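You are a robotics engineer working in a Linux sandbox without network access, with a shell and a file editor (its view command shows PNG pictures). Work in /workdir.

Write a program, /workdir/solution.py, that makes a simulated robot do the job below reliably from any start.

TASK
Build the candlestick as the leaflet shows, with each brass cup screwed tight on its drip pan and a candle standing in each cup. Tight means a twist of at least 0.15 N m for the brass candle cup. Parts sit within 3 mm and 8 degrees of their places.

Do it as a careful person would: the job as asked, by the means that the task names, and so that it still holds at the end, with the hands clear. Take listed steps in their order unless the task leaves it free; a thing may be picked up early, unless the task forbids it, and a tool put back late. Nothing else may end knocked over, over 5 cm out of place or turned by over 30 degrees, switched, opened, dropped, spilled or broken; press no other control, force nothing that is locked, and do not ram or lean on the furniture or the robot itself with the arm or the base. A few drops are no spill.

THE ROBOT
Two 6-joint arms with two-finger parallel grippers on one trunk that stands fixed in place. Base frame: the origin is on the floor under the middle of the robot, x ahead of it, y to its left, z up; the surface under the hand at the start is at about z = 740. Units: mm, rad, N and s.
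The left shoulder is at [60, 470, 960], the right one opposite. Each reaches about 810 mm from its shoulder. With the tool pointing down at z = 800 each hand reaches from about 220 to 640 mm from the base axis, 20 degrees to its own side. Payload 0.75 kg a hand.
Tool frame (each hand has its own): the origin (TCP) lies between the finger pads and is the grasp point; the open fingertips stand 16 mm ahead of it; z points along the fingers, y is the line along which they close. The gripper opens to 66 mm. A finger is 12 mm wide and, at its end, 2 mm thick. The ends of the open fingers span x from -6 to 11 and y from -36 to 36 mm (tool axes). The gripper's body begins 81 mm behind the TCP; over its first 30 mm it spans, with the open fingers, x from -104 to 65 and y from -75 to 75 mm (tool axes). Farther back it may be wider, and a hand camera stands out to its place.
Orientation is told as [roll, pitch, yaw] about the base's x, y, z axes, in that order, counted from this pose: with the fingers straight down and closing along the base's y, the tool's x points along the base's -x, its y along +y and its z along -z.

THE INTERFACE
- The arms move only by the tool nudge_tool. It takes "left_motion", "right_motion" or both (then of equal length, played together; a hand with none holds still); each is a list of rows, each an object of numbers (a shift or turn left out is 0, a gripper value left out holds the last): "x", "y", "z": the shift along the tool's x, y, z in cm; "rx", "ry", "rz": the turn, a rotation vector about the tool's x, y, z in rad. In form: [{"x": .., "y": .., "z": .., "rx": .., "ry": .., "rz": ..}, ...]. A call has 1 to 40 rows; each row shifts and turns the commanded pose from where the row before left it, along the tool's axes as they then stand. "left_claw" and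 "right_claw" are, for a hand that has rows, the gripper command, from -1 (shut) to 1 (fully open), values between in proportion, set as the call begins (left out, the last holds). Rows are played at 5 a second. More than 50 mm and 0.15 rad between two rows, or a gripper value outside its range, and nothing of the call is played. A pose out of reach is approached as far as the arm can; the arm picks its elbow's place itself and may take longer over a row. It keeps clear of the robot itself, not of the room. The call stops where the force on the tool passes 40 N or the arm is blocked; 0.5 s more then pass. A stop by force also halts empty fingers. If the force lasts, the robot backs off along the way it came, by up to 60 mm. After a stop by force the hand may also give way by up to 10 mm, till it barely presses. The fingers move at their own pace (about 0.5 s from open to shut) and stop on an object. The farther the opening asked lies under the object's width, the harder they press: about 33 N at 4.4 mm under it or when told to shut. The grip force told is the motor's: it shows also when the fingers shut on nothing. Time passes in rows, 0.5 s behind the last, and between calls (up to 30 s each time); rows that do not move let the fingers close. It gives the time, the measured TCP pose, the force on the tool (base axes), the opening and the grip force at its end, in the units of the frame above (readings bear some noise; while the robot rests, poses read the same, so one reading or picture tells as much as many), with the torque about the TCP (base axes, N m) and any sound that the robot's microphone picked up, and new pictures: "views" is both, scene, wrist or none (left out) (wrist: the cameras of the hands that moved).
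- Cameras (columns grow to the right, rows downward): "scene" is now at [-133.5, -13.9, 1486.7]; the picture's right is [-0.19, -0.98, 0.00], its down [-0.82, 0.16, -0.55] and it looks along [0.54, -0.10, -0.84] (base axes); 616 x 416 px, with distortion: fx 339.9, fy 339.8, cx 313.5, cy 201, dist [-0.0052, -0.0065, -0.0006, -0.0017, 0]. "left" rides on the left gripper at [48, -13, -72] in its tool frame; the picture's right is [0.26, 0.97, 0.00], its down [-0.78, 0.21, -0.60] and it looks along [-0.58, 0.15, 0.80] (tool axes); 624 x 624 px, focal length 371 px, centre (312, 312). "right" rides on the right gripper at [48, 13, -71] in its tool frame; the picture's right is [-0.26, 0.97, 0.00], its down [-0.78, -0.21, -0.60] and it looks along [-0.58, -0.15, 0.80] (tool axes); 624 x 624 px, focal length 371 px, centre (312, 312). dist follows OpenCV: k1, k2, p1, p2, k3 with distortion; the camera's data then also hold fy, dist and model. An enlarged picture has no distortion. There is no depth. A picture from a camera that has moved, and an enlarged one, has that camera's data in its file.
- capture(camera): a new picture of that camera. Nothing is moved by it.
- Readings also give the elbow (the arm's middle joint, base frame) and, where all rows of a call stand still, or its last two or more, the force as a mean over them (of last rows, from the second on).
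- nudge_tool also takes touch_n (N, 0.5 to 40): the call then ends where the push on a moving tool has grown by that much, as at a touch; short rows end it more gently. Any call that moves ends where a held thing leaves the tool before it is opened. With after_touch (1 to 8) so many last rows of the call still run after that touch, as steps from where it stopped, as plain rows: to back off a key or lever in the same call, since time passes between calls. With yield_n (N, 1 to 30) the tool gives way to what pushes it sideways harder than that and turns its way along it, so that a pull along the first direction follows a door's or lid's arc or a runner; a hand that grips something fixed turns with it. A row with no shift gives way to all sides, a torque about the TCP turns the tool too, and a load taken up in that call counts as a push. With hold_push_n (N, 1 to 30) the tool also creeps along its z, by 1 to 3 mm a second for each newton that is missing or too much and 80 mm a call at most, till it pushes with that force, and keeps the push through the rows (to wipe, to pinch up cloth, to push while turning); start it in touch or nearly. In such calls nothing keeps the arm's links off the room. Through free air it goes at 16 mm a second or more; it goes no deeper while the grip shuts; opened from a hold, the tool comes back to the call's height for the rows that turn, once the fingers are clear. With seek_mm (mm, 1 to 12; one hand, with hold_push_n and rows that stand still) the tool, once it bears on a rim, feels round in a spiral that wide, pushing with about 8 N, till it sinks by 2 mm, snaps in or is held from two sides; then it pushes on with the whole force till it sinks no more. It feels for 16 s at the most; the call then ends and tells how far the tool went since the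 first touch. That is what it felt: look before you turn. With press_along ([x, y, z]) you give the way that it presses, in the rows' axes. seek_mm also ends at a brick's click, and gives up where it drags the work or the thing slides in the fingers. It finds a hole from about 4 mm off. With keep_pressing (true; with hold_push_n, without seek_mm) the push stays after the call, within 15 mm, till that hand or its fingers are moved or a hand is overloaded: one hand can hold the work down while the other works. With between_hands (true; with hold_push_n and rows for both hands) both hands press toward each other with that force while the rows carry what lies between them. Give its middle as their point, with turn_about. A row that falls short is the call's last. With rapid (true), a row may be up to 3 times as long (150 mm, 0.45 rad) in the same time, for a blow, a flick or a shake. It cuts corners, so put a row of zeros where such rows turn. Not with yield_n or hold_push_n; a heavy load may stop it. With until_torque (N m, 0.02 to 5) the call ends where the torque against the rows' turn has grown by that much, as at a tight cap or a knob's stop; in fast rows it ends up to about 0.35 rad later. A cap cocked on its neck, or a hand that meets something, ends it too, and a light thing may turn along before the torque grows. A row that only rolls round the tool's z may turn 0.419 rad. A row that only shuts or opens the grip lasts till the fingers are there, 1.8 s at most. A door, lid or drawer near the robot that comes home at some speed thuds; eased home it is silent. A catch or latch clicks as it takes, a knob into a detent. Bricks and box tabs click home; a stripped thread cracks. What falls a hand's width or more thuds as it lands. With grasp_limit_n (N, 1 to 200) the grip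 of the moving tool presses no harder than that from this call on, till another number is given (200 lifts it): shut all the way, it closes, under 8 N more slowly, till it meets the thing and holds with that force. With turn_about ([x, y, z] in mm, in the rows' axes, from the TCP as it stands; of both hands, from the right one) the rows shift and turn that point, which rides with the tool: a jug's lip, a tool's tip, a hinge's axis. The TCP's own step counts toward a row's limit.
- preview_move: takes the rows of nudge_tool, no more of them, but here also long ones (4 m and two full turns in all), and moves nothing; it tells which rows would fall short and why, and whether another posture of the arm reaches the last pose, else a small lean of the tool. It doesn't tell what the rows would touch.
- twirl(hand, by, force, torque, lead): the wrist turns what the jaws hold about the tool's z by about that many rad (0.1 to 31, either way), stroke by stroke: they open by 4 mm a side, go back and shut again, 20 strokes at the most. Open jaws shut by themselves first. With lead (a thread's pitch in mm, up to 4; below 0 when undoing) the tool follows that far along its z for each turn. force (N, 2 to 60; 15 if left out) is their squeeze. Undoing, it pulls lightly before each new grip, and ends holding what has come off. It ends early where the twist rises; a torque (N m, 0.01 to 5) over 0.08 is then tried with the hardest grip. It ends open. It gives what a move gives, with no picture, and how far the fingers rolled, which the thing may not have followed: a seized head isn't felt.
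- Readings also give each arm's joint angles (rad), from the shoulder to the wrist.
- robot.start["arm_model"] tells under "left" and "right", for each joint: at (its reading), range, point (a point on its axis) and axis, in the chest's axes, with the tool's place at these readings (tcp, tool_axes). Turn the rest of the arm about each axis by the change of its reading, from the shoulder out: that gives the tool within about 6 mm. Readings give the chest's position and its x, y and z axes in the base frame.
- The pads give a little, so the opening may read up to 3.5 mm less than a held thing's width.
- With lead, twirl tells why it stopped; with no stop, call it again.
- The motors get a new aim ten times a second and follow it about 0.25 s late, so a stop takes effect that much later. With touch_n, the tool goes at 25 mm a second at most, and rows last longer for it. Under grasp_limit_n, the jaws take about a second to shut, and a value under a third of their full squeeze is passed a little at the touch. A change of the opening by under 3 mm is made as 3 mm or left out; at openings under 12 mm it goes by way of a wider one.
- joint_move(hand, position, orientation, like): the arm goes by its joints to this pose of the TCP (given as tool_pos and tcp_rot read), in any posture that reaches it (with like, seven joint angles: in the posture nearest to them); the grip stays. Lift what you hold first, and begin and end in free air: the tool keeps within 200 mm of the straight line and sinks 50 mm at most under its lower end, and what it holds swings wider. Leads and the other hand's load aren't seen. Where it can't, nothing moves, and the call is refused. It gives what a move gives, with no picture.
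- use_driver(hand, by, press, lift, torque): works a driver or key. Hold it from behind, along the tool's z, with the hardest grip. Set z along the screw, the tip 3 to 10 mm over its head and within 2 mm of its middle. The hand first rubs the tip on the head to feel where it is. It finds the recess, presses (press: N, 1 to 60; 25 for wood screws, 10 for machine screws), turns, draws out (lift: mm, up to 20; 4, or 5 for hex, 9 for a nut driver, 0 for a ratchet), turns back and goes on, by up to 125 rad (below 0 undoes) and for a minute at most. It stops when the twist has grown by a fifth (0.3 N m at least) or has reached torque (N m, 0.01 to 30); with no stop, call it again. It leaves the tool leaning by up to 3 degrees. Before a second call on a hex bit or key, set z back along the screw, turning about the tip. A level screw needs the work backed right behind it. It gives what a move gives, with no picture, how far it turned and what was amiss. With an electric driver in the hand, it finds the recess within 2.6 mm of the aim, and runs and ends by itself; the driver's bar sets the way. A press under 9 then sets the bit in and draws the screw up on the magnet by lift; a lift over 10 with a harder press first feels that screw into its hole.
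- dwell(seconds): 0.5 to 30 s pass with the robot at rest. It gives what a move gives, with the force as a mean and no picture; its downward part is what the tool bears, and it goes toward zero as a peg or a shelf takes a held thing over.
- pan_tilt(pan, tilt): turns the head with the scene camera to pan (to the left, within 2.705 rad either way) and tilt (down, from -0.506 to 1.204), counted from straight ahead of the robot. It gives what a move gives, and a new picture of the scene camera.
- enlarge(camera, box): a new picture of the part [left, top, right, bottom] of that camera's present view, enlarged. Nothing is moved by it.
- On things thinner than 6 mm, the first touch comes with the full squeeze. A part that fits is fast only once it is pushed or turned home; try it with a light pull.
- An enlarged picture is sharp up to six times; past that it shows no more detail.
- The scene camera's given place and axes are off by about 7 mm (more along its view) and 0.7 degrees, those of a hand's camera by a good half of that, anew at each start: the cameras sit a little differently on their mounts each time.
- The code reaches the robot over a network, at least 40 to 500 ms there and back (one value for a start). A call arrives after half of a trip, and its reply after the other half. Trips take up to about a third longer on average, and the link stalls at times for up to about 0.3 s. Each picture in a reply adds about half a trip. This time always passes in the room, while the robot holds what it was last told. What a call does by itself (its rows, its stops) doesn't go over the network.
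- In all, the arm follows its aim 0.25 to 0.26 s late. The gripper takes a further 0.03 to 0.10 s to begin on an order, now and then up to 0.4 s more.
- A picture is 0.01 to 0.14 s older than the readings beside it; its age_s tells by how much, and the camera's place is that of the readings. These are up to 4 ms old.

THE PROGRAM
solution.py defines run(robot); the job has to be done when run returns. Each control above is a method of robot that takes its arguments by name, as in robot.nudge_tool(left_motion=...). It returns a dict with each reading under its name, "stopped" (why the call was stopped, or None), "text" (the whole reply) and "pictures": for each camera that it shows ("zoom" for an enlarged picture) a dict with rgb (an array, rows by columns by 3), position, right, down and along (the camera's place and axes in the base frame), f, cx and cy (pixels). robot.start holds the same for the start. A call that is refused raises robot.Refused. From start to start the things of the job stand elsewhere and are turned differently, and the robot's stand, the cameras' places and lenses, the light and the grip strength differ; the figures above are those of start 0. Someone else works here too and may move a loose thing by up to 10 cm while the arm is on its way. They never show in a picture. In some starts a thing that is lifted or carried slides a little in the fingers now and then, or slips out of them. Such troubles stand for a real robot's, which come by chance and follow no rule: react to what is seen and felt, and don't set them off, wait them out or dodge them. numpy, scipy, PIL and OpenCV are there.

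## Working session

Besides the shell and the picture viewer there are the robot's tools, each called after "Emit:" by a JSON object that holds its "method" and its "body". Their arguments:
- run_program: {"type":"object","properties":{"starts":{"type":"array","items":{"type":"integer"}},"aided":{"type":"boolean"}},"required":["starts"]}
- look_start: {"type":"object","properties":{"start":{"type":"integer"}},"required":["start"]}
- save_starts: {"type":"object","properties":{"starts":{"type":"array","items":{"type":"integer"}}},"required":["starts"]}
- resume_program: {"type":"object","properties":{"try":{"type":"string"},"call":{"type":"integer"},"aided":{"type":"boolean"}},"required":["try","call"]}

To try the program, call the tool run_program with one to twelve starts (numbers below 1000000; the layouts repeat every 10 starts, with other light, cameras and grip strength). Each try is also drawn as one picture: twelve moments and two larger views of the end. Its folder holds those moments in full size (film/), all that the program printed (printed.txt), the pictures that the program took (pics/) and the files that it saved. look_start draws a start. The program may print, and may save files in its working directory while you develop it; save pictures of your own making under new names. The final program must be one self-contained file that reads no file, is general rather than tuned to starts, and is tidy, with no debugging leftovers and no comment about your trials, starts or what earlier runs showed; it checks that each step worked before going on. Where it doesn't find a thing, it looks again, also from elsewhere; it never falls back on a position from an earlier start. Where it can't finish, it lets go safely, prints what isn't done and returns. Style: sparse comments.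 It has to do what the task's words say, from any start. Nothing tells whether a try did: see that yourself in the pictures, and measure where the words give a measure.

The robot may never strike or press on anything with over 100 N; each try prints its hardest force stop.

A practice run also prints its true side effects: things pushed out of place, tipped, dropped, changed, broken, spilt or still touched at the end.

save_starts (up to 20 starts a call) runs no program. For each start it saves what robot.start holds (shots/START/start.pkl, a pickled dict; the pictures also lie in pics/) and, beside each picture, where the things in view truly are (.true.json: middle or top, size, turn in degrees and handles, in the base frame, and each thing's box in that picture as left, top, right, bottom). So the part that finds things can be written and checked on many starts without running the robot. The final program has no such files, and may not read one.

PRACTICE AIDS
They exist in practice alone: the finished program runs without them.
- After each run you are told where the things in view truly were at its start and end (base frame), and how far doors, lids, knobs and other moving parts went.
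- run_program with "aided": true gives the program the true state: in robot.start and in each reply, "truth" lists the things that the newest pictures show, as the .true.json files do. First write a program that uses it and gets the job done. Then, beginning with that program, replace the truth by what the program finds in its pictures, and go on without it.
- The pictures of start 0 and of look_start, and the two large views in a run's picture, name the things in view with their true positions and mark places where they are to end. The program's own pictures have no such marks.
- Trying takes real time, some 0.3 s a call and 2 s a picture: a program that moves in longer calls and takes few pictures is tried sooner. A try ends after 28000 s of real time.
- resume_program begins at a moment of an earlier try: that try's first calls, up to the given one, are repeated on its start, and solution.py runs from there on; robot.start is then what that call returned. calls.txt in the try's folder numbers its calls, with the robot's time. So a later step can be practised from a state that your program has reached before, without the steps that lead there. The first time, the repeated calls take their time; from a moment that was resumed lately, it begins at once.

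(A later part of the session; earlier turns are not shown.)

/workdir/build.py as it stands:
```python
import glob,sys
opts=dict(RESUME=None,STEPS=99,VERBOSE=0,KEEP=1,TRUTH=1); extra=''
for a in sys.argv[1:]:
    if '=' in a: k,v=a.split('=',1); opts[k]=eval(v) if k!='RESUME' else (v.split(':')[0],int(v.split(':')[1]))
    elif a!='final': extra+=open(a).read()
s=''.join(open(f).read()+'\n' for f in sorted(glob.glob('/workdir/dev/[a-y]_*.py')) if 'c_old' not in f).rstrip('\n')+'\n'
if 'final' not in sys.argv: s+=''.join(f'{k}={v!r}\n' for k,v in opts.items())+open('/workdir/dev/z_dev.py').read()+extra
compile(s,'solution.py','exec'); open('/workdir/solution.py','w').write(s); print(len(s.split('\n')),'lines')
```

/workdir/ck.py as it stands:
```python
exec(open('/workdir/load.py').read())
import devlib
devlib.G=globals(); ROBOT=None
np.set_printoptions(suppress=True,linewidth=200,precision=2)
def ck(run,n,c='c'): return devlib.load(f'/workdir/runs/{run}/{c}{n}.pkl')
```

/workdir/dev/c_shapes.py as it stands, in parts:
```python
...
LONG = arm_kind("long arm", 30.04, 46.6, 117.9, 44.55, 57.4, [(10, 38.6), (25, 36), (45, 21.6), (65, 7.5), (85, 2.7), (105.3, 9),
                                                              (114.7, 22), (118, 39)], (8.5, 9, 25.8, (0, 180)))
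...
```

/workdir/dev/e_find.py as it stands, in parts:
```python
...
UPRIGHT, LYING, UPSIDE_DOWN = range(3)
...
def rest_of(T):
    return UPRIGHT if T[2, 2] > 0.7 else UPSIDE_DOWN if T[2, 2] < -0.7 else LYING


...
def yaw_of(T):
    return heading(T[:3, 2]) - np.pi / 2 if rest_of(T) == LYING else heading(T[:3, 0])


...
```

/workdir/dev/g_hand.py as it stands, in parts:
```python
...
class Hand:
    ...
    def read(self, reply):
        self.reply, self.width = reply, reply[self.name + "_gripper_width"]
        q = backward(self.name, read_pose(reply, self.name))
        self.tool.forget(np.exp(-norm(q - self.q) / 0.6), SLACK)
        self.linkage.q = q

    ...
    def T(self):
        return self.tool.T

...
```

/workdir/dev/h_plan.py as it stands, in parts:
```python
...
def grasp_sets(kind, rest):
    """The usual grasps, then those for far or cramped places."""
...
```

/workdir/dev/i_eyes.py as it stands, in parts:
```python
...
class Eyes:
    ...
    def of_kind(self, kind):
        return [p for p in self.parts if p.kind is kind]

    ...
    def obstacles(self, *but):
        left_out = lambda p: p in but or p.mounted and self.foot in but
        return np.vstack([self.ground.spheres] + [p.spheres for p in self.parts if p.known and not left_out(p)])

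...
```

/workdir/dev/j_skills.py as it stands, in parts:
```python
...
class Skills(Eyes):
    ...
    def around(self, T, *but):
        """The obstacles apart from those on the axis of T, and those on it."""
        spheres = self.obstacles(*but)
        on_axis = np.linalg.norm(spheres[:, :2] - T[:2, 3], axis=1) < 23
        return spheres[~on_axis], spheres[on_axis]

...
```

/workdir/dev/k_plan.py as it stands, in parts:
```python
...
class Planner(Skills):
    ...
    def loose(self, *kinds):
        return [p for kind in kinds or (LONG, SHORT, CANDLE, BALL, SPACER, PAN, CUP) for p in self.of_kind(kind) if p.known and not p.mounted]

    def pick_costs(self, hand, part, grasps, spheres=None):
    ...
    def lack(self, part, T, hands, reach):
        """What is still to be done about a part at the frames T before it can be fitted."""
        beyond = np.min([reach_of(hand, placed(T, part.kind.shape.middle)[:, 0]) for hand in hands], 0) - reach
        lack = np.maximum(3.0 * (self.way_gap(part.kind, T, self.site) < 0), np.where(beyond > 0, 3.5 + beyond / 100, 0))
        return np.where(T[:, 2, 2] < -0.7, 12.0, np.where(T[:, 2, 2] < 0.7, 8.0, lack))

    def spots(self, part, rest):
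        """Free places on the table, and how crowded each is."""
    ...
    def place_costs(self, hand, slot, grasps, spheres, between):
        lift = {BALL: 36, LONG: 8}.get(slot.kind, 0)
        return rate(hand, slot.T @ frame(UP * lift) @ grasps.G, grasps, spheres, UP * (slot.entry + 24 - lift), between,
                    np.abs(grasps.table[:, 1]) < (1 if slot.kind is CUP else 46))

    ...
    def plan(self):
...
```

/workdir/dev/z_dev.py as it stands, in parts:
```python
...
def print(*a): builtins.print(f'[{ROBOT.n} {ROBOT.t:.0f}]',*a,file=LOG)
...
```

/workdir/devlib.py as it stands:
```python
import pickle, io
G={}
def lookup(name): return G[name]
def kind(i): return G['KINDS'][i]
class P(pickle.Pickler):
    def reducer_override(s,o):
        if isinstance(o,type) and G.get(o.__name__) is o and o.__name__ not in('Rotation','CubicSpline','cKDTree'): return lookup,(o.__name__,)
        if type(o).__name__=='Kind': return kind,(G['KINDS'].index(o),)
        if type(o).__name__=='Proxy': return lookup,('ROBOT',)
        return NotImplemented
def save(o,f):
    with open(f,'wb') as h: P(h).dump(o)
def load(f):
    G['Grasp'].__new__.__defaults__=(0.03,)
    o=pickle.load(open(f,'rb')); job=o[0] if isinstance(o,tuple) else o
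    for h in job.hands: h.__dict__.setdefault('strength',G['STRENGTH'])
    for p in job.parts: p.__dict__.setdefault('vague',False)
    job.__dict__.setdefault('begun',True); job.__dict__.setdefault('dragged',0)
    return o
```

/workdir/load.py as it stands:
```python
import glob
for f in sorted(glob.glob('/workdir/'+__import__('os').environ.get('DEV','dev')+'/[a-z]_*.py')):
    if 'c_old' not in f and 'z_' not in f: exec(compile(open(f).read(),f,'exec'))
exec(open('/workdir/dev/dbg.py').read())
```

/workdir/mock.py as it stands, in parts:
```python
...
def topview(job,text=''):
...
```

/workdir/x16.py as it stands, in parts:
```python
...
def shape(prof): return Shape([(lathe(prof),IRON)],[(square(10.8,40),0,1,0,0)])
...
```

```bash
cd /workdir && for s in 200 201 202 203 204 205 206 207 208 209 210 211; do echo "== $s"; grep -aE "Trying|Stopping|While|Not done|Trace|Error|INSPECT|INJECT" runs/039_start$s/log.txt | sed -E "s/\('drip pan', \[[0-9., -]*\], 0(\.0)?, [-0-9.]*\),? ?//g" | cut -c1-150 | uniq -f2 | head -16; done
```

```text
== 200
[248 547] INJECT long arm 40 50 [ 307.1 -252.8  823.6]
[251 552] INJECTED [('long candle arm', [331.0, -253.0, 752.0], 82, -91.0)]
[252 556] Trying again: the long arm slipped out of the fingers.
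[252 556] INSPECT long arm [331.2 -51.4 801.8]
[255 567] Trying again: the long arm is not on the candlestick.
[283 644] Trying again: no way is found to go on.
[338 648] Stopping: no way is found to go on
[338 648] Not done: long arm, spacer, short arm, pan, pan, pan, pan, pan, cup, cup, cup, cup, cup, candle, candle, candle, candle, candle.
== 201
[311 660] Trying again: the left hand was stopped: stopped in row 4 (left hand): the held thing left the tool; the commanded pose is now the measured 
[312 662] Trying again: the long arm slipped out of the fingers.
[427 889] INJECT short arm 48 0 [701.4 397.8 771.5]
[430 895] INJECTED [('short candle arm', [705.0, 390.0, 753.0], 90, 7.0)]
[431 901] Trying again: the short arm slipped out of the fingers.
[431 901] INSPECT short arm [360.7  51.1 852.6]
[434 913] Trying again: the short arm is not on the candlestick.
[519 1098] INJECT none for pan
[546 1148] INJECT pan 105 80 [537.1 340.4 852.2]
[549 1153] INJECTED []
[551 1165] Trying again: the pan slipped out of the fingers.
[551 1165] INSPECT pan [245.6  22.2 815.9]
[554 1178] Trying again: the pan is not on the candlestick.
== 202
[316 1047] INJECT ball 60 30 [ 399.1 -191.9  797.3]
[319 1052] INJECTED [('iron ball', [388.0, -194.0, 761.0], 83, -83.0)]
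[320 1057] Trying again: the ball slipped out of the fingers.
[320 1057] INSPECT ball [342.1  -1.6 762. ]
[323 1069] Trying again: the ball is not on the candlestick.
[354 1134] Trying again: no free way for the right hand.
[440 1288] INJECT long arm 40 0 [ 354.8 -144.   773.4]
[443 1294] INJECTED [('long candle arm', [343.0, -145.0, 756.0], 83, 63.0)]
[444 1298] Trying again: the long arm slipped out of the fingers.
[444 1298] INSPECT long arm [342.  -1. 802.]
[447 1308] Trying again: the long arm is not on the candlestick.
[499 2202] Trying again: the long arm is not found.
[512 2398] Trying again: the long arm is not where it was.
[563 3193] Trying again: the long arm is not found.
[563 3193] Stopping: the long arm is not found
[564 3216] Not done: long arm, spacer, short arm, pan, pan, pan, pan, pan, cup, cup, cup, cup, cup, candle, candle, candle, candle, candle.
== 203
[299 560] INJECT spacer 50 110 [ 700.6 -191.1  874.5]
[302 565] INJECTED [('brass spacer', [680.0, -237.0, 757.0], 180, -117.0)]
[303 569] Trying again: the spacer slipped out of the fingers.
[303 569] INSPECT spacer [361.6 -53.3 818.5]
[306 580] Trying again: the spacer is not on the candlestick.
[368 669] INJECT short arm 40 0 [664.8 296.5 776.1]
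[371 674] INJECTED [('short candle arm', [659.0, 300.0, 753.0], 90, -86.0)]
[372 680] Trying again: the short arm slipped out of the fingers.
[372 680] INSPECT short arm [361.7 -53.  852.5]
[376 694] Trying again: the short arm is not on the candlestick.
[461 861] INJECT pan 105 15 [356.1 163.7 788.5]
[464 866] INJECTED []
[466 876] Trying again: the pan slipped out of the fingers.
[466 876] INSPECT pan [471.9 -94.5 815.8]
[470 891] Trying again: the pan is not on the candlestick.
== 204
[289 588] INJECT long arm 40 0 [379.5 199.  775.1]
[292 593] INJECTED [('long candle arm', [377.0, 197.0, 752.0], 82, -46.0)]
[293 598] Trying again: the long arm slipped out of the fingers.
[293 598] INSPECT long arm [315.8 -22.9 802.1]
[297 614] Trying again: the long arm is not on the candlestick.
[449 878] INJECT none for pan
[517 997] INJECT pan 105 80 [380.9 296.5 853.5]
[520 1003] INJECTED []
[521 1009] Trying again: the pan slipped out of the fingers.
[521 1009] INSPECT pan [390.1 -59.5 865.7]
[525 1027] Trying again: the pan is not on the candlestick.
== 205
[277 598] INJECT ball 60 15 [ 509.7 -204.2  783.8]
[280 604] INJECTED [('iron ball', [519.0, -212.0, 761.0], 83, 23.0)]
[281 609] Trying again: the ball slipped out of the fingers.
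[281 609] INSPECT ball [313.4   2.2 762. ]
[285 624] Trying again: the ball is not on the candlestick.
[429 872] INJECT short arm 48 0 [608.7 402.7 769.2]
[432 878] INJECTED [('short candle arm', [600.0, 398.0, 753.0], 80, 105.0)]
[433 885] Trying again: the short arm slipped out of the fingers.
[433 885] INSPECT short arm [313.8   2.4 852.7]
[436 894] Trying again: the short arm is not on the candlestick.
== 206
[250 504] INJECT long arm 40 0 [347.8 272.7 774. ]
[253 509] INJECTED [('long candle arm', [350.0, 270.0, 752.0], 82, -90.0)]
[255 525] Trying again: the long arm slipped out of the fingers.
[255 525] INSPECT long arm [358.3  52.5 801.9]
[258 536] Trying again: the long arm is not on the candlestick.
[279 583] Trying again: no way is found to go on.
[332 1433] Trying again: the long arm is not found.
[421 1625] INJECT spacer 50 30 [ 328.6 -209.7  797. ]
[424 1630] INJECTED [('brass spacer', [323.0, -196.0, 754.0], 92, -169.0)]
[426 1642] Trying again: the spacer slipped out of the fingers.
[426 1642] INSPECT spacer [358.7  52.3 818.6]
[430 1659] Trying again: the spacer is not on the candlestick.
== 207
[364 760] Trying again: the ball would not go on.
[678 1295] INJECT short arm 48 0 [696.8 443.3 767.7]
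[681 1300] INJECTED [('short candle arm', [692.0, 463.0, 753.0], 90, -10.0)]
[682 1309] Trying again: the short arm slipped out of the fingers.
[682 1309] INSPECT short arm [329.3   1.5 852.5]
[685 1320] Trying again: the short arm is not on the candlestick.
[776 1500] INJECT pan 105 80 [606.8 472.8 852.5]
[779 1506] INJECTED []
[781 1519] Trying again: the pan slipped out of the fingers.
[781 1519] INSPECT pan [ 282.9 -106.5  816.3]
[785 1537] Trying again: the pan is not on the candlestick.
== 208
[301 702] INJECT ball 60 30 [ 687.  -452.2  800. ]
[304 708] INJECTED [('iron ball', [681.0, -458.0, 761.0], 83, 138.0)]
[305 714] Trying again: the ball slipped out of the fingers.
[305 714] INSPECT ball [362.4 -27.5 762. ]
[308 725] Trying again: the ball is not on the candlestick.
[404 925] INJECT long arm 40 50 [ 418.8 -139.1  824.7]
[407 931] INJECTED [('long candle arm', [416.0, -164.0, 752.0], 82, -2.0)]
[408 936] Trying again: the long arm slipped out of the fingers.
[408 936] INSPECT long arm [362.3 -27.5 802. ]
[411 948] Trying again: the long arm is not on the candlestick.
[447 1027] Trying again: no way is found to go on.
[497 1886] Trying again: the long arm is not found.
[504 1914] Trying again: no way is found to go on.
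[553 2809] Trying again: the long arm is not found.
[553 2809] Stopping: the long arm is not found
[554 2832] Not done: long arm, spacer, short arm, pan, pan, pan, pan, pan, cup, cup, cup, cup, cup, candle, candle, candle, candle, candle.
== 209
[272 552] INJECT spacer 50 0 [ 478.6 -275.4  764.3]
[275 558] INJECTED [('brass spacer', [486.0, -250.0, 754.0], 92, -168.0)]
[276 561] Trying again: the spacer slipped out of the fingers.
[276 561] INSPECT spacer [372.1 -24.2 818.7]
[279 572] Trying again: the spacer is not on the candlestick.
[382 748] INJECT short arm 40 30 [647.2 264.2 799.3]
[385 754] INJECTED [('short candle arm', [606.0, 257.0, 753.0], 80, -82.0)]
[386 759] Trying again: the short arm slipped out of the fingers.
[386 759] INSPECT short arm [372.  -24.2 852.8]
[390 777] Trying again: the short arm is not on the candlestick.
[464 911] INJECT pan 105 50 [312.7 241.1 822.9]
[467 917] INJECTED []
[468 926] Trying again: the pan slipped out of the fingers.
[468 926] INSPECT pan [466.3 -95.  816.4]
[472 941] Trying again: the pan is not on the candlestick.
== 210
[239 476] INJECT long arm 40 30 [ 370.5 -248.9  804.1]
[242 482] INJECTED [('long candle arm', [390.0, -236.0, 769.0], 25, -68.0)]
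[243 486] Trying again: the long arm slipped out of the fingers.
[243 486] INSPECT long arm [328.7 -50.  801.8]
[246 495] Trying again: the long arm is not on the candlestick.
[298 1338] Trying again: the long arm is not found.
[349 2235] Stopping: the long arm is not found
[350 2262] Not done: long arm, spacer, short arm, pan, pan, pan, pan, pan, cup, cup, cup, cup, cup, candle, candle, candle, candle, candle.
== 211
[304 643] INJECT ball 60 50 [516.8 -19.2 819. ]
[307 648] INJECTED [('iron ball', [472.0, -20.0, 760.0], 180, -31.0)]
[308 655] Trying again: the ball slipped out of the fingers.
[308 655] INSPECT ball [328.4  49.9 762. ]
[312 669] Trying again: the ball is not on the candlestick.
[456 882] INJECT short arm 40 0 [671.9 394.  773.2]
[459 887] INJECTED [('short candle arm', [675.0, 375.0, 753.0], 90, 4.0)]
[461 902] Trying again: the short arm slipped out of the fingers.
[461 902] INSPECT short arm [328.6  50.4 852.6]
[464 915] Trying again: the short arm is not on the candlestick.
```

```bash
cd /workdir && ls runs/039_start200/c*.pkl runs/039_start208/c*.pkl runs/039_start206/c*.pkl | sed 's/.*start//' | paste -sd' '; awk -F'[][ ]' '$2>=255' runs/039_start200/log.txt | grep -av "sink\|grip" | cut -c1-200 | head -40; cat t56.py
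```

```text
200/c111.pkl 200/c129.pkl 200/c147.pkl 200/c163.pkl 200/c182.pkl 200/c185.pkl 200/c202.pkl 200/c22.pkl 200/c240.pkl 200/c252.pkl 200/c255.pkl 200/c274.pkl 200/c283.pkl 200/c290.pkl 200/c296.pkl 200/c302.pkl 200/c308.pkl 200/c314.pkl 200/c320.pkl 200/c326.pkl 200/c332.pkl 200/c42.pkl 200/c63.pkl 200/c76.pkl 200/c92.pkl 206/c101.pkl 206/c115.pkl 206/c134.pkl 206/c153.pkl 206/c156.pkl 206/c170.pkl 206/c22.pkl 206/c238.pkl 206/c255.pkl 206/c258.pkl 206/c279.pkl 206/c332.pkl 206/c354.pkl 206/c365.pkl 206/c39.pkl 206/c407.pkl 206/c426.pkl 206/c430.pkl 206/c438.pkl 206/c455.pkl 206/c473.pkl 206/c474.pkl 206/c517.pkl 206/c557.pkl 206/c591.pkl 206/c618.pkl 206/c62.pkl 206/c642.pkl 206/c677.pkl 206/c81.pkl 208/c109.pkl 208/c126.pkl 208/c139.pkl 208/c157.pkl 208/c174.pkl 208/c192.pkl 208/c215.pkl 208/c22.pkl 208/c233.pkl 208/c235.pkl 208/c248.pkl 208/c259.pkl 208/c277.pkl 208/c289.pkl 208/c305.pkl 208/c308.pkl 208/c316.pkl 208/c333.pkl 208/c353.pkl 208/c355.pkl 208/c392.pkl 208/c408.pkl 208/c411.pkl 208/c432.pkl 208/c44.pkl 208/c447.pkl 208/c497.pkl 208/c504.pkl 208/c61.pkl 208/c75.pkl 208/c89.pkl
[255 567]   look r lon0.09!/3 d[-0.4  0.  -0.1] r[-0.  0. -0.] foo0.94 bal0.00! sho0.95 can0.93 cup0.93 can0.00! can1.00
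[255 567] Trying again: the long arm is not on the candlestick.
[255 567] STEP cpu 53 wall 783 rss 254
[255 567] RECOVER right None
[262 571]   adopt: unknown []
[262 571] PICK right long arm rest 1 [ 333.8 -253.9  752.4] open 31.560000000000002 tilt 8 q [ 0.7 -1.   2.  -0.2  0.5  2.5]
[263 589]   look r lon0.72/117 d[ 0.2 -0.3  0.1] r[ 0.1 -0.1  0. ] e[ 3.  -0.8  0.4]y-0t82 can0.96 can0.95 cup0.00! cup1.00 cup0.00!
[263 589]   adopt: unknown ['long arm']
[268 602] DOWN [ 414.2 -123.2  752.6] rest 1
[269 609]   look r lon0.97/167 d[-0.2 -0.6 -0.3] r[0.3 0.1 0.5] e[ 3.3 -1.4  0.1]y-0t81 cup0.83 can0.00! cup0.00! spa0.00! pan0.00!
[274 618]   look r lon0.84/156 d[ 0.6 -0.5 -0.3] r[-0.1  0.1  0.3] e[ 3.4 -2.   0.4]y1t82 foo0.87 cup0.93 can0.00! cup0.00! spa0.00! pan0.00!
[274 618] STEP cpu 70 wall 883 rss 254
[274 618] PICK right long arm rest 1 [ 416.4 -123.   752.4] open 31.8 tilt 50 q [ 1.2 -0.6  1.6 -0.9  1.2  2.6]
[275 624]   look r lon0.92/124 d[-0.1  0.3 -0.2] r[ 0.1 -0.1 -0.1] e[ 3.4 -1.8  0.3]y0t82 can0.97 can0.97 cup0.97 can1.00 rac0.88 cup1.00 cup1.00
[283 644]   look r lon0.88/72 d[-1.1  0.2 -0. ] r[-0.   0.   0.7] e[ 3.  -1.3 -0.5]y-0 can1.00 can0.00! can0.00! rac0.00! cup0.32! cup0.95 cup0.00!
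[283 644] STEP cpu 71 wall 912 rss 254
[283 644] Trying again: no way is found to go on.
[283 644] STEP cpu 71 wall 913 rss 254
[283 644] RECOVER right None
[290 648]   adopt: unknown []
[290 648] Trying again: no way is found to go on.
[290 648] STEP cpu 72 wall 923 rss 254
[296 648]   adopt: unknown []
[296 648] Trying again: no way is found to go on.
[296 648] STEP cpu 73 wall 931 rss 254
[302 648]   adopt: unknown []
[302 648] Trying again: no way is found to go on.
[302 648] STEP cpu 74 wall 941 rss 254
[308 648]   adopt: unknown []
[308 648] Trying again: no way is found to go on.
[308 648] STEP cpu 75 wall 950 rss 254
[314 648]   adopt: unknown []
[314 648] Trying again: no way is found to go on.
[314 648] STEP cpu 76 wall 961 rss 254
[320 648]   adopt: unknown []
[320 648] Trying again: no way is found to go on.
[320 648] STEP cpu 78 wall 972 rss 254
[326 648]   adopt: unknown []
[326 648] Trying again: no way is found to go on.
[326 648] STEP cpu 79 wall 981 rss 254
import sys
src=open('mock2.py').read()
exec(src)
p=job.fell; job.unrest=0
for gi,g in enumerate(grasp_sets(p.kind,rest_of(p.T))):
    print('set',gi,[ (h.name,np.isfinite(job.pick_costs(h,p,g)).sum(), np.isfinite(job.pick_costs(h,p,g,job.obstacles(*job.loose()))).sum()) for h in job.hands])
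T,c=job.spots(p,LYING); print('spots',len(T))
if p.kind is LONG:
    sp=job.obstacles(p); ok=[bool(job.tip_up(p,t,sp)) for t in T[::max(1,len(T)//100)]]; print('tip ok',sum(ok),len(ok))
    print('now',job.lack(p,p.T[None],job.hands,540),job.tip_up(p,p.T,sp).cost,job.tip_up(p,p.T,job.obstacles(*job.loose())).cost)
```

```bash
cd /workdir && python3 - <<'EOF'
import cv2,glob,numpy as np,re
ims=[]
for s,n in ((200,256),(208,412),(202,448),(210,247)):
    fs=sorted(glob.glob(f'runs/039_start{s}/s*.jpg'),key=lambda f:int(re.findall(r'\d+',f)[-1]))
    f=[f for f in fs if int(re.findall(r'\d+',f)[-1])>=n][0]
    im=cv2.imread(f); im=cv2.resize(im,None,fx=800/im.shape[1],fy=800/im.shape[1],interpolation=cv2.INTER_AREA); cv2.putText(im,f[9:],(5,20),0,.7,(0,255,255),2); ims.append(im[:480])
    print(f,im.shape)
h=min(i.shape[0] for i in ims)
cv2.imwrite('m.png',np.vstack([np.hstack([i[:h] for i in ims[:2]]),np.hstack([i[:h] for i in ims[2:]])]))
EOF
```

```text
runs/039_start200/s262.jpg (315, 800, 3)
runs/039_start208/s418.jpg (314, 800, 3)
runs/039_start202/s454.jpg (315, 800, 3)
runs/039_start210/s253.jpg (314, 800, 3)
```

View /workdir/m.png

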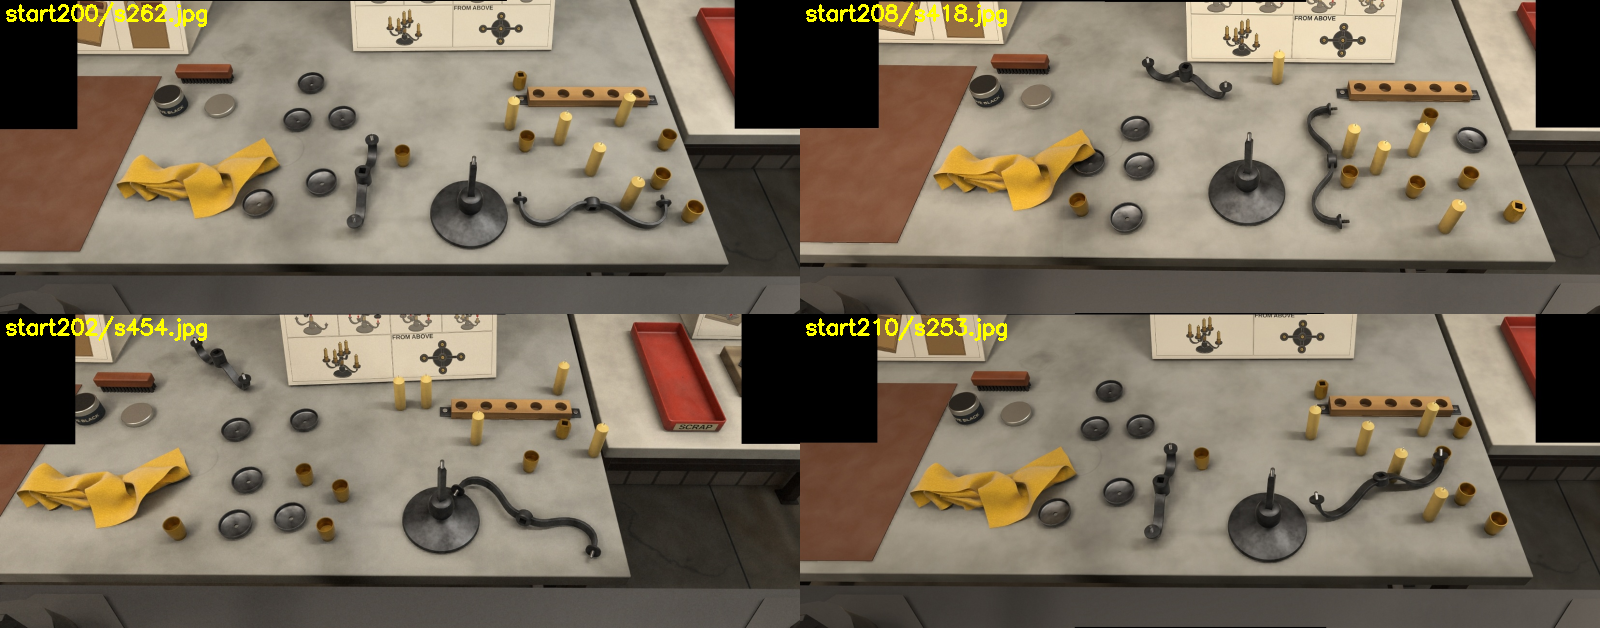

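```bash
cd /workdir && python3 build.py STEPS=200 VERBOSE=0 KEEP=0 TRUTH=1 >/dev/null; cat > t61.py <<'EOF'
exec(open('ck.py').read())
exec(open('mock.py').read().split('def topview')[1].join(['def topview','']).split('class Mock')[0])
for run,n in (('039_start200',283),('039_start208',447),('039_start206',279)):
    job=ck(run,n); p=job.of_kind(LONG)[0]; job.unrest=0
    print(run,p.middle,rest_of(p.T),p.known,p.vague,p.perched,np.degrees(yaw_of(p.T)))
    for gi,g in enumerate(grasp_sets(p.kind,rest_of(p.T))):
        print(' set',gi,[ (h.name,np.isfinite(job.pick_costs(h,p,g)).sum(), np.isfinite(job.pick_costs(h,p,g,job.obstacles(*job.loose()))).sum()) for h in job.hands])
    s=job.slots[2]; g=grasp_sets(LONG,UPRIGHT)[0]
    print(' place',[(h.name,np.isfinite(job.place_costs(h,s,g,*job.around(s.T))).sum()) for h in job.hands])
    print(' spots',len(job.spots(p,UPRIGHT)[0]),len(job.spots(p,LYING)[0]),'lack',job.lack(p,p.T[None],job.hands,540))
    m=job.plan(); print(' plan',m.cost,m.part and m.part.kind.name)
    cv2.imwrite(f'v{run[-3:]}.png',topview(job,run))
cv2.imwrite('m.png',np.hstack([cv2.imread(f'v{k}.png') for k in (200,208,206)]))
EOF
python3 t61.py; awk -F'[][ ]' '$2>=411 && $2<=448' runs/039_start208/log.txt | grep -av "sink\|grip" | cut -c1-170
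```

```text
039_start200 [ 444.96 -144.3   768.48] 0 True False False 45.99178593036347
 set 0 [('left', np.int64(0), np.int64(0)), ('right', np.int64(0), np.int64(7))]
 set 1 [('left', np.int64(0), np.int64(0)), ('right', np.int64(0), np.int64(40))]
 place [('left', np.int64(8)), ('right', np.int64(13))]
 spots 283 200 lack [0.]
 plan inf None
039_start208 [ 419.27 -163.97  752.33] 1 False True False -182.27666379337805
 set 0 [('left', np.int64(0), np.int64(0)), ('right', np.int64(26), np.int64(26))]
 place [('left', np.int64(7)), ('right', np.int64(17))]
 spots 216 115 lack [8.]
 plan inf None
039_start206 [344.82 273.27 752.36] 1 False True False -269.22649615777567
 set 0 [('left', np.int64(26), np.int64(26)), ('right', np.int64(0), np.int64(0))]
 place [('left', np.int64(17)), ('right', np.int64(6))]
 spots 166 81 lack [8.]
 plan inf None
[411 948]   look r lon0.02!/2 d[-0.   0.1 -0.1] r[0. 0. 0.] foo0.92 bal0.00! pan0.70 can0.00! cup0.91 can0.94! pan0.67
[411 948] Trying again: the long arm is not on the candlestick.
[411 948] STEP cpu 115 wall 1291 rss 199
[411 948] RECOVER right None
[418 952]   adopt: unknown []
[418 952] PICK right candle rest 0 [ 442.2 -204.7  779.3] open 37.8 tilt 10 q [ 0.6 -0.9  1.5  0.1  0.7 -0.2]
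[419 968]   look r can0.97/60 d[-0.   0.2  0.2] r[ 0.  0. -0.] e[2.2 0.3 0.3] lon0.96 can1.00! rac0.94 cup0.96 can0.99 sho0.95
[425 977] DOWN [ 505. -268.  740.] rest 0
[426 984]   look r can0.93/56 d[-0.1  0.3 -0.3] r[0.2 0.3 0.6] e[ 1.8 -0.7 -0.4]t1 lon0.00! rac0.97 can0.98 can0.00! cup0.00! cup0.92 pan0.91
[432 993]   look r can0.98/59 d[-0.1  0.1 -0. ] r[ 0. -0.  0.] e[ 2.3 -0.6  0.5] lon0.00! rac0.99 can0.95 can1.00 cup0.96 cup0.87 pan0.77
[432 993] STEP cpu 126 wall 1357 rss 199
[432 993] PICK right cup rest 0 [ 382.2 -196.3  757.3] open 43.5 tilt 0 q [ 0.7 -0.8  1.6  0.   0.8 -0.6]
[433 1000]   look r cup0.86/140 d[-0. -0.  0.] r[ 0. -0. -0.] lon0.94 can0.99 foo0.90 bal1.00 can0.00! sho0.77
[438 1008] DOWN [ 307. -268.  740.] rest 0
[439 1015]   look r cup0.82/96 d[-0.1  0.4  0.7] r[ 0.1  0.1 -0.1] lon0.00! can0.88 cup0.00! cup1.00! spa0.96 pan0.00!
[447 1027]   look r cup0.74/121 d[-0.  -0.6 -0. ] r[ 0. -0.  0.] lon0.00! can0.81! can0.96 cup0.00! can0.00! cup0.87 spa0.96
[447 1027] STEP cpu 127 wall 1398 rss 199
[447 1027] Trying again: no way is found to go on.
[447 1027] STEP cpu 128 wall 1399 rss 199
[447 1027] RECOVER right None
```

View /workdir/m.png

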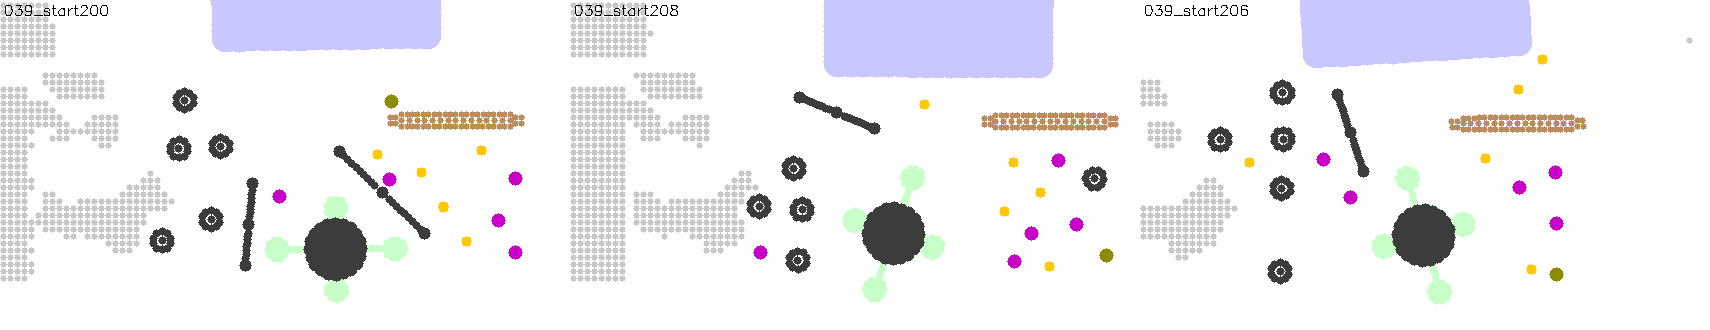

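```bash
cd /workdir && cat dev/i_eyes.py | sed -n 1,245p; grep -n "def resting" -A22 dev/c_shapes.py
```

```text
# ---------------------------------------------------------------- keeping track of the parts

class Eyes:
    """Holds the belief about the parts and feeds it from the cameras."""

    def __init__(self, robot):
        self.robot, self.belief = robot, Belief()
        self.hands = [Hand(robot, self.belief, name) for name in HANDS]
        self.parts = [Part(self.belief, kind) for kind in KINDS for _ in range(kind.count)]
        self.slots = make_slots()
        self.foot = self.slots[0].part = self.parts[0]
        self.top_cup = self.slots[-6]
        self.scene = self.ground = None
        self.missed, self.doubtful, self.post_felt = [], False, False

    def of_kind(self, kind):
        return [p for p in self.parts if p.kind is kind]

    def lost(self):
        return [p for p in self.parts if not p.known and p.kind.grip]

    def lose(self, part, how):
        part.known = False
        self.missed.append((part.kind, part.T))
        raise Trouble("the %s %s" % (part.kind.name, how))

    def obstacles(self, *but):
        left_out = lambda p: p in but or p.mounted and self.foot in but
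        return np.vstack([self.ground.spheres] + [p.spheres for p in self.parts if p.known and not left_out(p)])

    def bodies(self, viewer, *but):
        camera = inv(viewer.T)
        bodies = [(p.kind.shape, camera @ p.T) for p in self.parts if p.known and p not in but]
        for hand in self.hands:
            if viewer is hand.camera:
                bodies += [(blades(hand.width), camera @ hand.T), (roots(hand.width), camera @ hand.T)]
        return [(shape, T) for shape, T in bodies if shape.stuff == BLACK or apply(T, shape.middle)[2] > 10]

    def overview(self):
        """The whole work area, stitched from enlarged pictures of the scene camera."""
        if self.scene is None:
            self.wide = View.of(self.robot.pan_tilt(pan=0.0, tilt=0.88)["pictures"]["scene"])
            self.scene = Node(self.belief, None, self.wide.T, variances(8, 8, 14, 0.014, 0.014, 0.014))
        wide, pics = self.wide, []
        for near, far in ((BENCH[0, 0] - 15, 470), (440, BENCH[1, 0] + 50)):
            uv = wide.project([(x, y, TABLE) for x in (near, far) for y in BENCH[:, 1]])
            low, high = np.maximum(uv.min(0), 0), np.minimum(uv.max(0), (wide.w, wide.h))
            edges = np.linspace(low[0], high[0], 4)
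            for left, right in zip(edges, edges[1:]):
                box = [max(int(left) - 3, 0), int(low[1]), min(int(right) + 3, wide.w), int(high[1])]
                pics.append(self.robot.enlarge(camera="scene", box=box)["pictures"]["zoom"])
        view = View.stitched(pics, 1100)
        view.T = self.scene.T
        return view

    def map_table(self):
        view, leaflet = self.overview(), self.parts[-1]
        self.wide.T, colours = self.scene.T, Colours(view)
        leaflet.lay(leaflet_in(self.wide), 10, 0.02)
        self.adopt(view, self.scene, colours=colours, wary=False)
        self.measure(view, self.scene, leaflet, least=0.3)
        self.ground = Ground(view, colours, self.bodies(self.scene))

    def picture(self, hand):
        pic = hand.reply.get("pictures", {}).pop(hand.name, None) or self.robot.capture(camera=hand.name)["pictures"][hand.name]
        view = View.of(pic)
        view.T = hand.camera.T
        return view

    def adopt(self, view, viewer, anyhow=False, region=BENCH, colours=None, wary=True):
        """Looks in the picture for the parts whose place is not known, resting as usual or anyhow; if wary, not among other things."""
        lost = self.lost() + [p for p in self.of_kind(RACK) if not (p.known or anyhow)]
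        wanted = {p.kind: (sum(o.kind is p.kind for o in lost), rests_of(p.kind, anyhow)) for p in lost}
        fingers = [b for b in self.bodies(viewer) if b[0].stuff == BLACK]
        phantoms = [(kind, T) for kind, T in self.missed if sum(k is kind and norm((F - T)[:3, 3]) < 8 for k, F in self.missed) == 2]
        known = [(p.kind, p.T) for p in self.parts if p.known and (self.foot.known or not p.mounted)]
        barred = lambda X: wary and self.ground.cluttered(X)
        for sighting in detect(view, wanted, known + phantoms, fingers, region, colours, barred) if lost else ():
            part = next(p for p in self.of_kind(sighting.kind) if not p.known)
            part.lay(sighting.T, 40, 0.3)
            part.turn_known, part.vague = False, anyhow and viewer is self.scene
            self.post_felt &= part is not self.foot
            self.belief.fuse(viewer, part, sighting.fit, model_noise(view, part.kind.shape, sighting.fit.T))
        view.T = viewer.T

    def blur(self, view, shape, T, S):
        """How far off in pixels the outline may be, as a whole and at its ends."""
        sight = T[:3, :3].T @ apply(T, shape.middle)
        J = (np.eye(3) - np.outer(unit(sight), unit(sight))) @ np.c_[np.eye(3), np.cross(np.eye(3), shape.middle).T]
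        ends = shape.radius * np.sqrt(np.trace(S[3:, 3:]) + unit(sight) @ S[:3, :3] @ unit(sight) / norm(sight) ** 2)
        return np.sqrt(np.linalg.eigvalsh(J @ S @ J.T)[-1]) * view.f / norm(sight), ends * view.f / norm(sight)

    def measure(self, view, viewer, part, doubt=None, least=0.5, starts=(np.eye(4),)):
        """Fits the part where it is expected, give or take `doubt`; tells the fit, and believes a good one."""
        shape = part.kind.shape
        T, _, S = self.belief.between(viewer, part)
        hiding = overlapping(view, shape, T, self.bodies(viewer, part))
        noise, extra = model_noise(view, shape, T), np.zeros((6, 6)) if doubt is None else doubt
        whole, ends = self.blur(view, shape, T, S + extra)
        reach = float(np.clip(3 + ends, 4, 9))
        fitted = lambda start, cov: fit_edges(view, [(shape, np.eye(4))], start, np.linalg.inv(cov + noise), hiding,
                                              min(3 * whole, 70) if whole > 1.7 else 0, (reach, 0.7 * reach, 3, 2))
        fit = max((fitted(T @ F, S + extra) for F in starts), key=lambda f: f.share)
        if part.kind.symmetry == 4 and not part.mounted and view.f > 1.6 * norm(T[:3, 3]):
            bare, eye = part is self.foot and self.slots[2].part is None, unit(inv(T)[:3, 3] - UP * part.kind.height)
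            turn = post_turn(view, fit.T, hiding) if bare and fit.share >= least else None
            if turn is not None and abs(turn) > 0.17 and part.parent is None:
                part.turn(turn + untwist(inv(T) @ fit.T)[5])
                extra = extra + variances(0, 0, 0, 0, 0, 0.06)
                fit = fitted(fit.T @ frame(R=rot_z(turn)), S + extra)
            elif turn is None and (not part.turn_known if bare else part is not self.foot and fit.share < 0.9 and eye[2] > 0.5):
                loose = extra + variances(0, 0, 0, 0, 0, 0.2)
                turned = max((fitted(T @ frame(R=rot_z(a)), S + loose) for a in (0, 0.26, -0.26, 0.52, -0.52, 0.78)), key=lambda f: f.share)
                if bare or turned.share > fit.share + 0.06:
                    fit, extra = turned, loose
            part.turn_known |= fit.share >= least
        if fit.share >= least and fit.count >= 18:
            part.loosen(extra)
            fit.believed = self.belief.fuse(viewer, part, fit, noise, 40)
        view.T = viewer.T
        return fit

    def in_view(self, view, farthest):
        camera, seen = inv(view.T), []
        for p in self.parts:
            P = apply(camera, p.middle)
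            if p.known and p.kind is not LEAFLET and P[2] > 20 and norm(P) < farthest + p.kind.shape.radius:
                if view.inside(view.pixel(P), -0.5 * p.kind.shape.radius * view.f / P[2]):
                    seen.append((norm(P) - p.kind.shape.radius, p))
        return [p for _, p in sorted(seen, key=lambda s: s[0])]

    def orient(self, view, viewer):
        """Puts the camera right by all loose parts at once, while its own place is too vague for single fits."""
        parts = [p for p in self.in_view(view, 520) if p.parent is None]
        if not parts:
            return
        anchor = min(parts, key=lambda p: norm(view.project(p.middle) - view.c))
        T, _, S = self.belief.between(viewer, anchor)
        whole, _ = self.blur(view, anchor.kind.shape, T, S)
        if whole > 7 and len(parts) > 2:
            group = [(p.kind.shape, inv(anchor.T) @ p.T) for p in parts]
            fingers = [b for b in self.bodies(viewer) if b[0].stuff == BLACK]
            fit = max((fit_edges(view, group, frame(R=rot_z(roll)) @ T, np.linalg.inv(S + variances(2, 2, 2, 0.01, 0.01, 0.01)), fingers,
                                 min(3 * whole, 75), (14, 10, 7, 5, 4, 3)) for roll in (0, -0.05, 0.05)), key=lambda f: f.count)
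            if fit.share > 0.25:
                self.belief.fuse(viewer, anchor, fit, variances(2, 2, 2, 0.008, 0.008, 0.008))
                view.T = viewer.T

    def seated(self):
        return [slot.part for slot in self.slots[1:] if slot.done]

    def shake(self, how=1.0):
        """Allows for what a touch may have done to the candlestick; its parts fall back level, but keep their turn."""
        self.foot.loosen(variances(0.4, 0.4, 0, 0, 0, 0.008) * how ** 2)
        for slot in self.slots[1:]:
            if slot.done:
                slot.part.forget(np.r_[[0.87 ** how ** 2] * 5, 1], variances(*PLAY[slot.kind]), slot.local)
                slot.part.loosen(variances(0, 0, 0, 0, 0, PLAY[slot.kind][5] / 2 * (min(how, 4) if slot.kind.symmetry == 2 else 1)))

    def refit(self, view, viewer, fits, least):
        """Where the picture belies the candlestick, tries whether one that has slid, turned or swung explains more of it."""
        built = [p for p in fits if p.mounted or p is self.foot]
        telling = set(self.seated() + [self.foot]) - {slot.mark.part for slot in self.slots if slot.kind is CUP and slot.part}
        belied = [p for p in built if p in telling and fits[p].points >= 30 and fits[p].share * fits[p].believed < 1.3 - least(p)]
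        sharp = [p for p in built if fits[p].believed and fits[p].points >= 25 and fits[p].share > 0.85]
        worth = lambda some: sum(some[p].count * some[p].share for p in built if some[p].believed)
        before = self.belief.save()
        best = 1.08 * worth(fits) + 12, before, fits
        for first in sorted(belied, key=lambda p: -fits[p].points)[:2]:
            self.belief.restore(before)
            self.shake(6)
            view.T = viewer.T
            again = {p: self.measure(view, viewer, p, least=least(p)) for p in sorted(built, key=lambda p: p is not first)}
            if all(again[p].believed and again[p].share > fits[p].share - 0.1 for p in sharp):
                best = max(best, (worth(again), self.belief.save(), {**fits, **again}), key=lambda b: b[0])
        self.belief.restore(best[1])
        view.T = viewer.T
        return best[2]

    def look(self, hand, *sought):
        """Updates what the hand's camera sees; true if all the sought parts are found."""
        view, least = self.picture(hand), lambda p: 0.5 if p in sought else 0.6
        self.orient(view, hand.camera)
        others = [p for p in self.in_view(view, 380) if p not in sought and p is not hand.held][:7]
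        fits = {p: self.measure(view, hand.camera, p, least=least(p)) for p in list(sought) + others}
        if self.slots[2].done:
            fits = self.refit(view, hand.camera, fits, least)
        for part in [p for p in sought if not (p.kind is PAN and p in self.seated())]:
            for shift, turn in ((2, 0.06), (6, 0.2)):
                if not fits[part].believed or fits[part].share < 0.7:
                    rocks = part.kind in (CUP, LONG, SHORT) and rest_of(part.T) == LYING
                    lean, rise = (turn, shift) if part.parent else (turn, shift / 3) if rocks else (0.003, 0.2)
                    doubt = in_own_axes(part.local, (shift, shift, rise, lean, lean, turn))
                    tips = (0, -0.08, 0.08, -0.18, 0.18) if part is hand.held else (0,)
                    starts = [inv(part.local) @ frame(R=rot_y(tip)) @ part.local for tip in tips]
                    better = max(0.55, fits[part].share + (0.1 if fits[part].believed else -0.05))
                    again = self.measure(view, hand.camera, part, doubt, better, starts)
                    fits[part] = again if again.believed else fits[part]
        self.view, self.fits = view, fits
        return all(fits[p].believed for p in sought)

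    def look_for(self, hand, part):
        """Looks at a part on the table; where it is not as expected, or was seen only from afar, it is sought afresh."""
        seen = self.look(hand, part)
        if (not seen or part.vague) and not (part is self.foot and self.slots[1].part):
            before, X = part.T, part.middle
            part.known = False
            self.adopt(self.view, hand.camera, True, np.clip([X[:2] - 140, X[:2] + 140], *BENCH), wary=not self.ground.cluttered(X))
            if seen and not part.known:
                part.known = True
            elif part.known and part is self.foot:
                self.keep_turn(before)
            seen, part.vague = part.known, False
        return seen

    def keep_turn(self, T):
        """Of the foot's four like turns, takes the one nearest to T."""
        quarter = np.pi / 2 * np.round(heading(self.foot.T[:3, :3].T @ T[:3, 0]) / (np.pi / 2))
        if quarter and self.foot.known:
            self.foot.lay(self.foot.T @ frame(R=rot_z(quarter)), 2.0, 0.05)

    def find_candlestick(self, view, colours):
        """Looks for the foot with all that is on it as one thing, within a quarter turn of where it was."""
        base = frame(self.foot.T[:3, 3], rot_z(np.pi / 2))
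        built = [(slot.kind, inv(base) @ slot.planned(self.foot.T)) for slot in self.slots if slot.part]
        shape = Shape([(apply(T, kind.shape.V[a:b]), stuff) for kind, T in built for a, b, stuff in kind.shape.pieces])
        whole = Kind("candlestick", shape, [spheres_at(*b) for b in built], 2, None)
        for sighting in detect(view, {whole: (1, [UPRIGHT])}, [], (), base[:2, 3] + [[-130], [130]], colours):
            move = untwist(inv(base) @ sighting.T)
            if norm(move[:2]) > 4 or abs(move[5]) > 0.04:
                self.foot.lay(sighting.T @ inv(base) @ self.foot.T, 3.0, 0.03)
                for slot in self.slots[1:5]:
                    if slot.done:
                        slot.mount(slot.part)

    def check_fingers(self, hand, view):
        """Finds where the camera sits on the hand from the fingers' outline."""
        T = inv(hand.camera.local)
        fit = max((fit_edges(view, [(blades(hand.width), np.eye(4))], shifted(T, (0, 0, dz)), spread(8, 8, 8, 0.005, 0.005, 0.005),
                             [(roots(hand.width), shifted(T, (0, 0, dz)))], 40, (16, 10, 6, 4, 3, 2)) for dz in (-10, -3, 4, 11)),
                  key=lambda f: f.share)
        good = fit.share > 0.75 and self.belief.fuse(hand.camera, hand.tool, fit, variances(0.2, 0.2, 0.3, 0.002, 0.002, 0.002))
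        view.T = hand.camera.T
        return good
```

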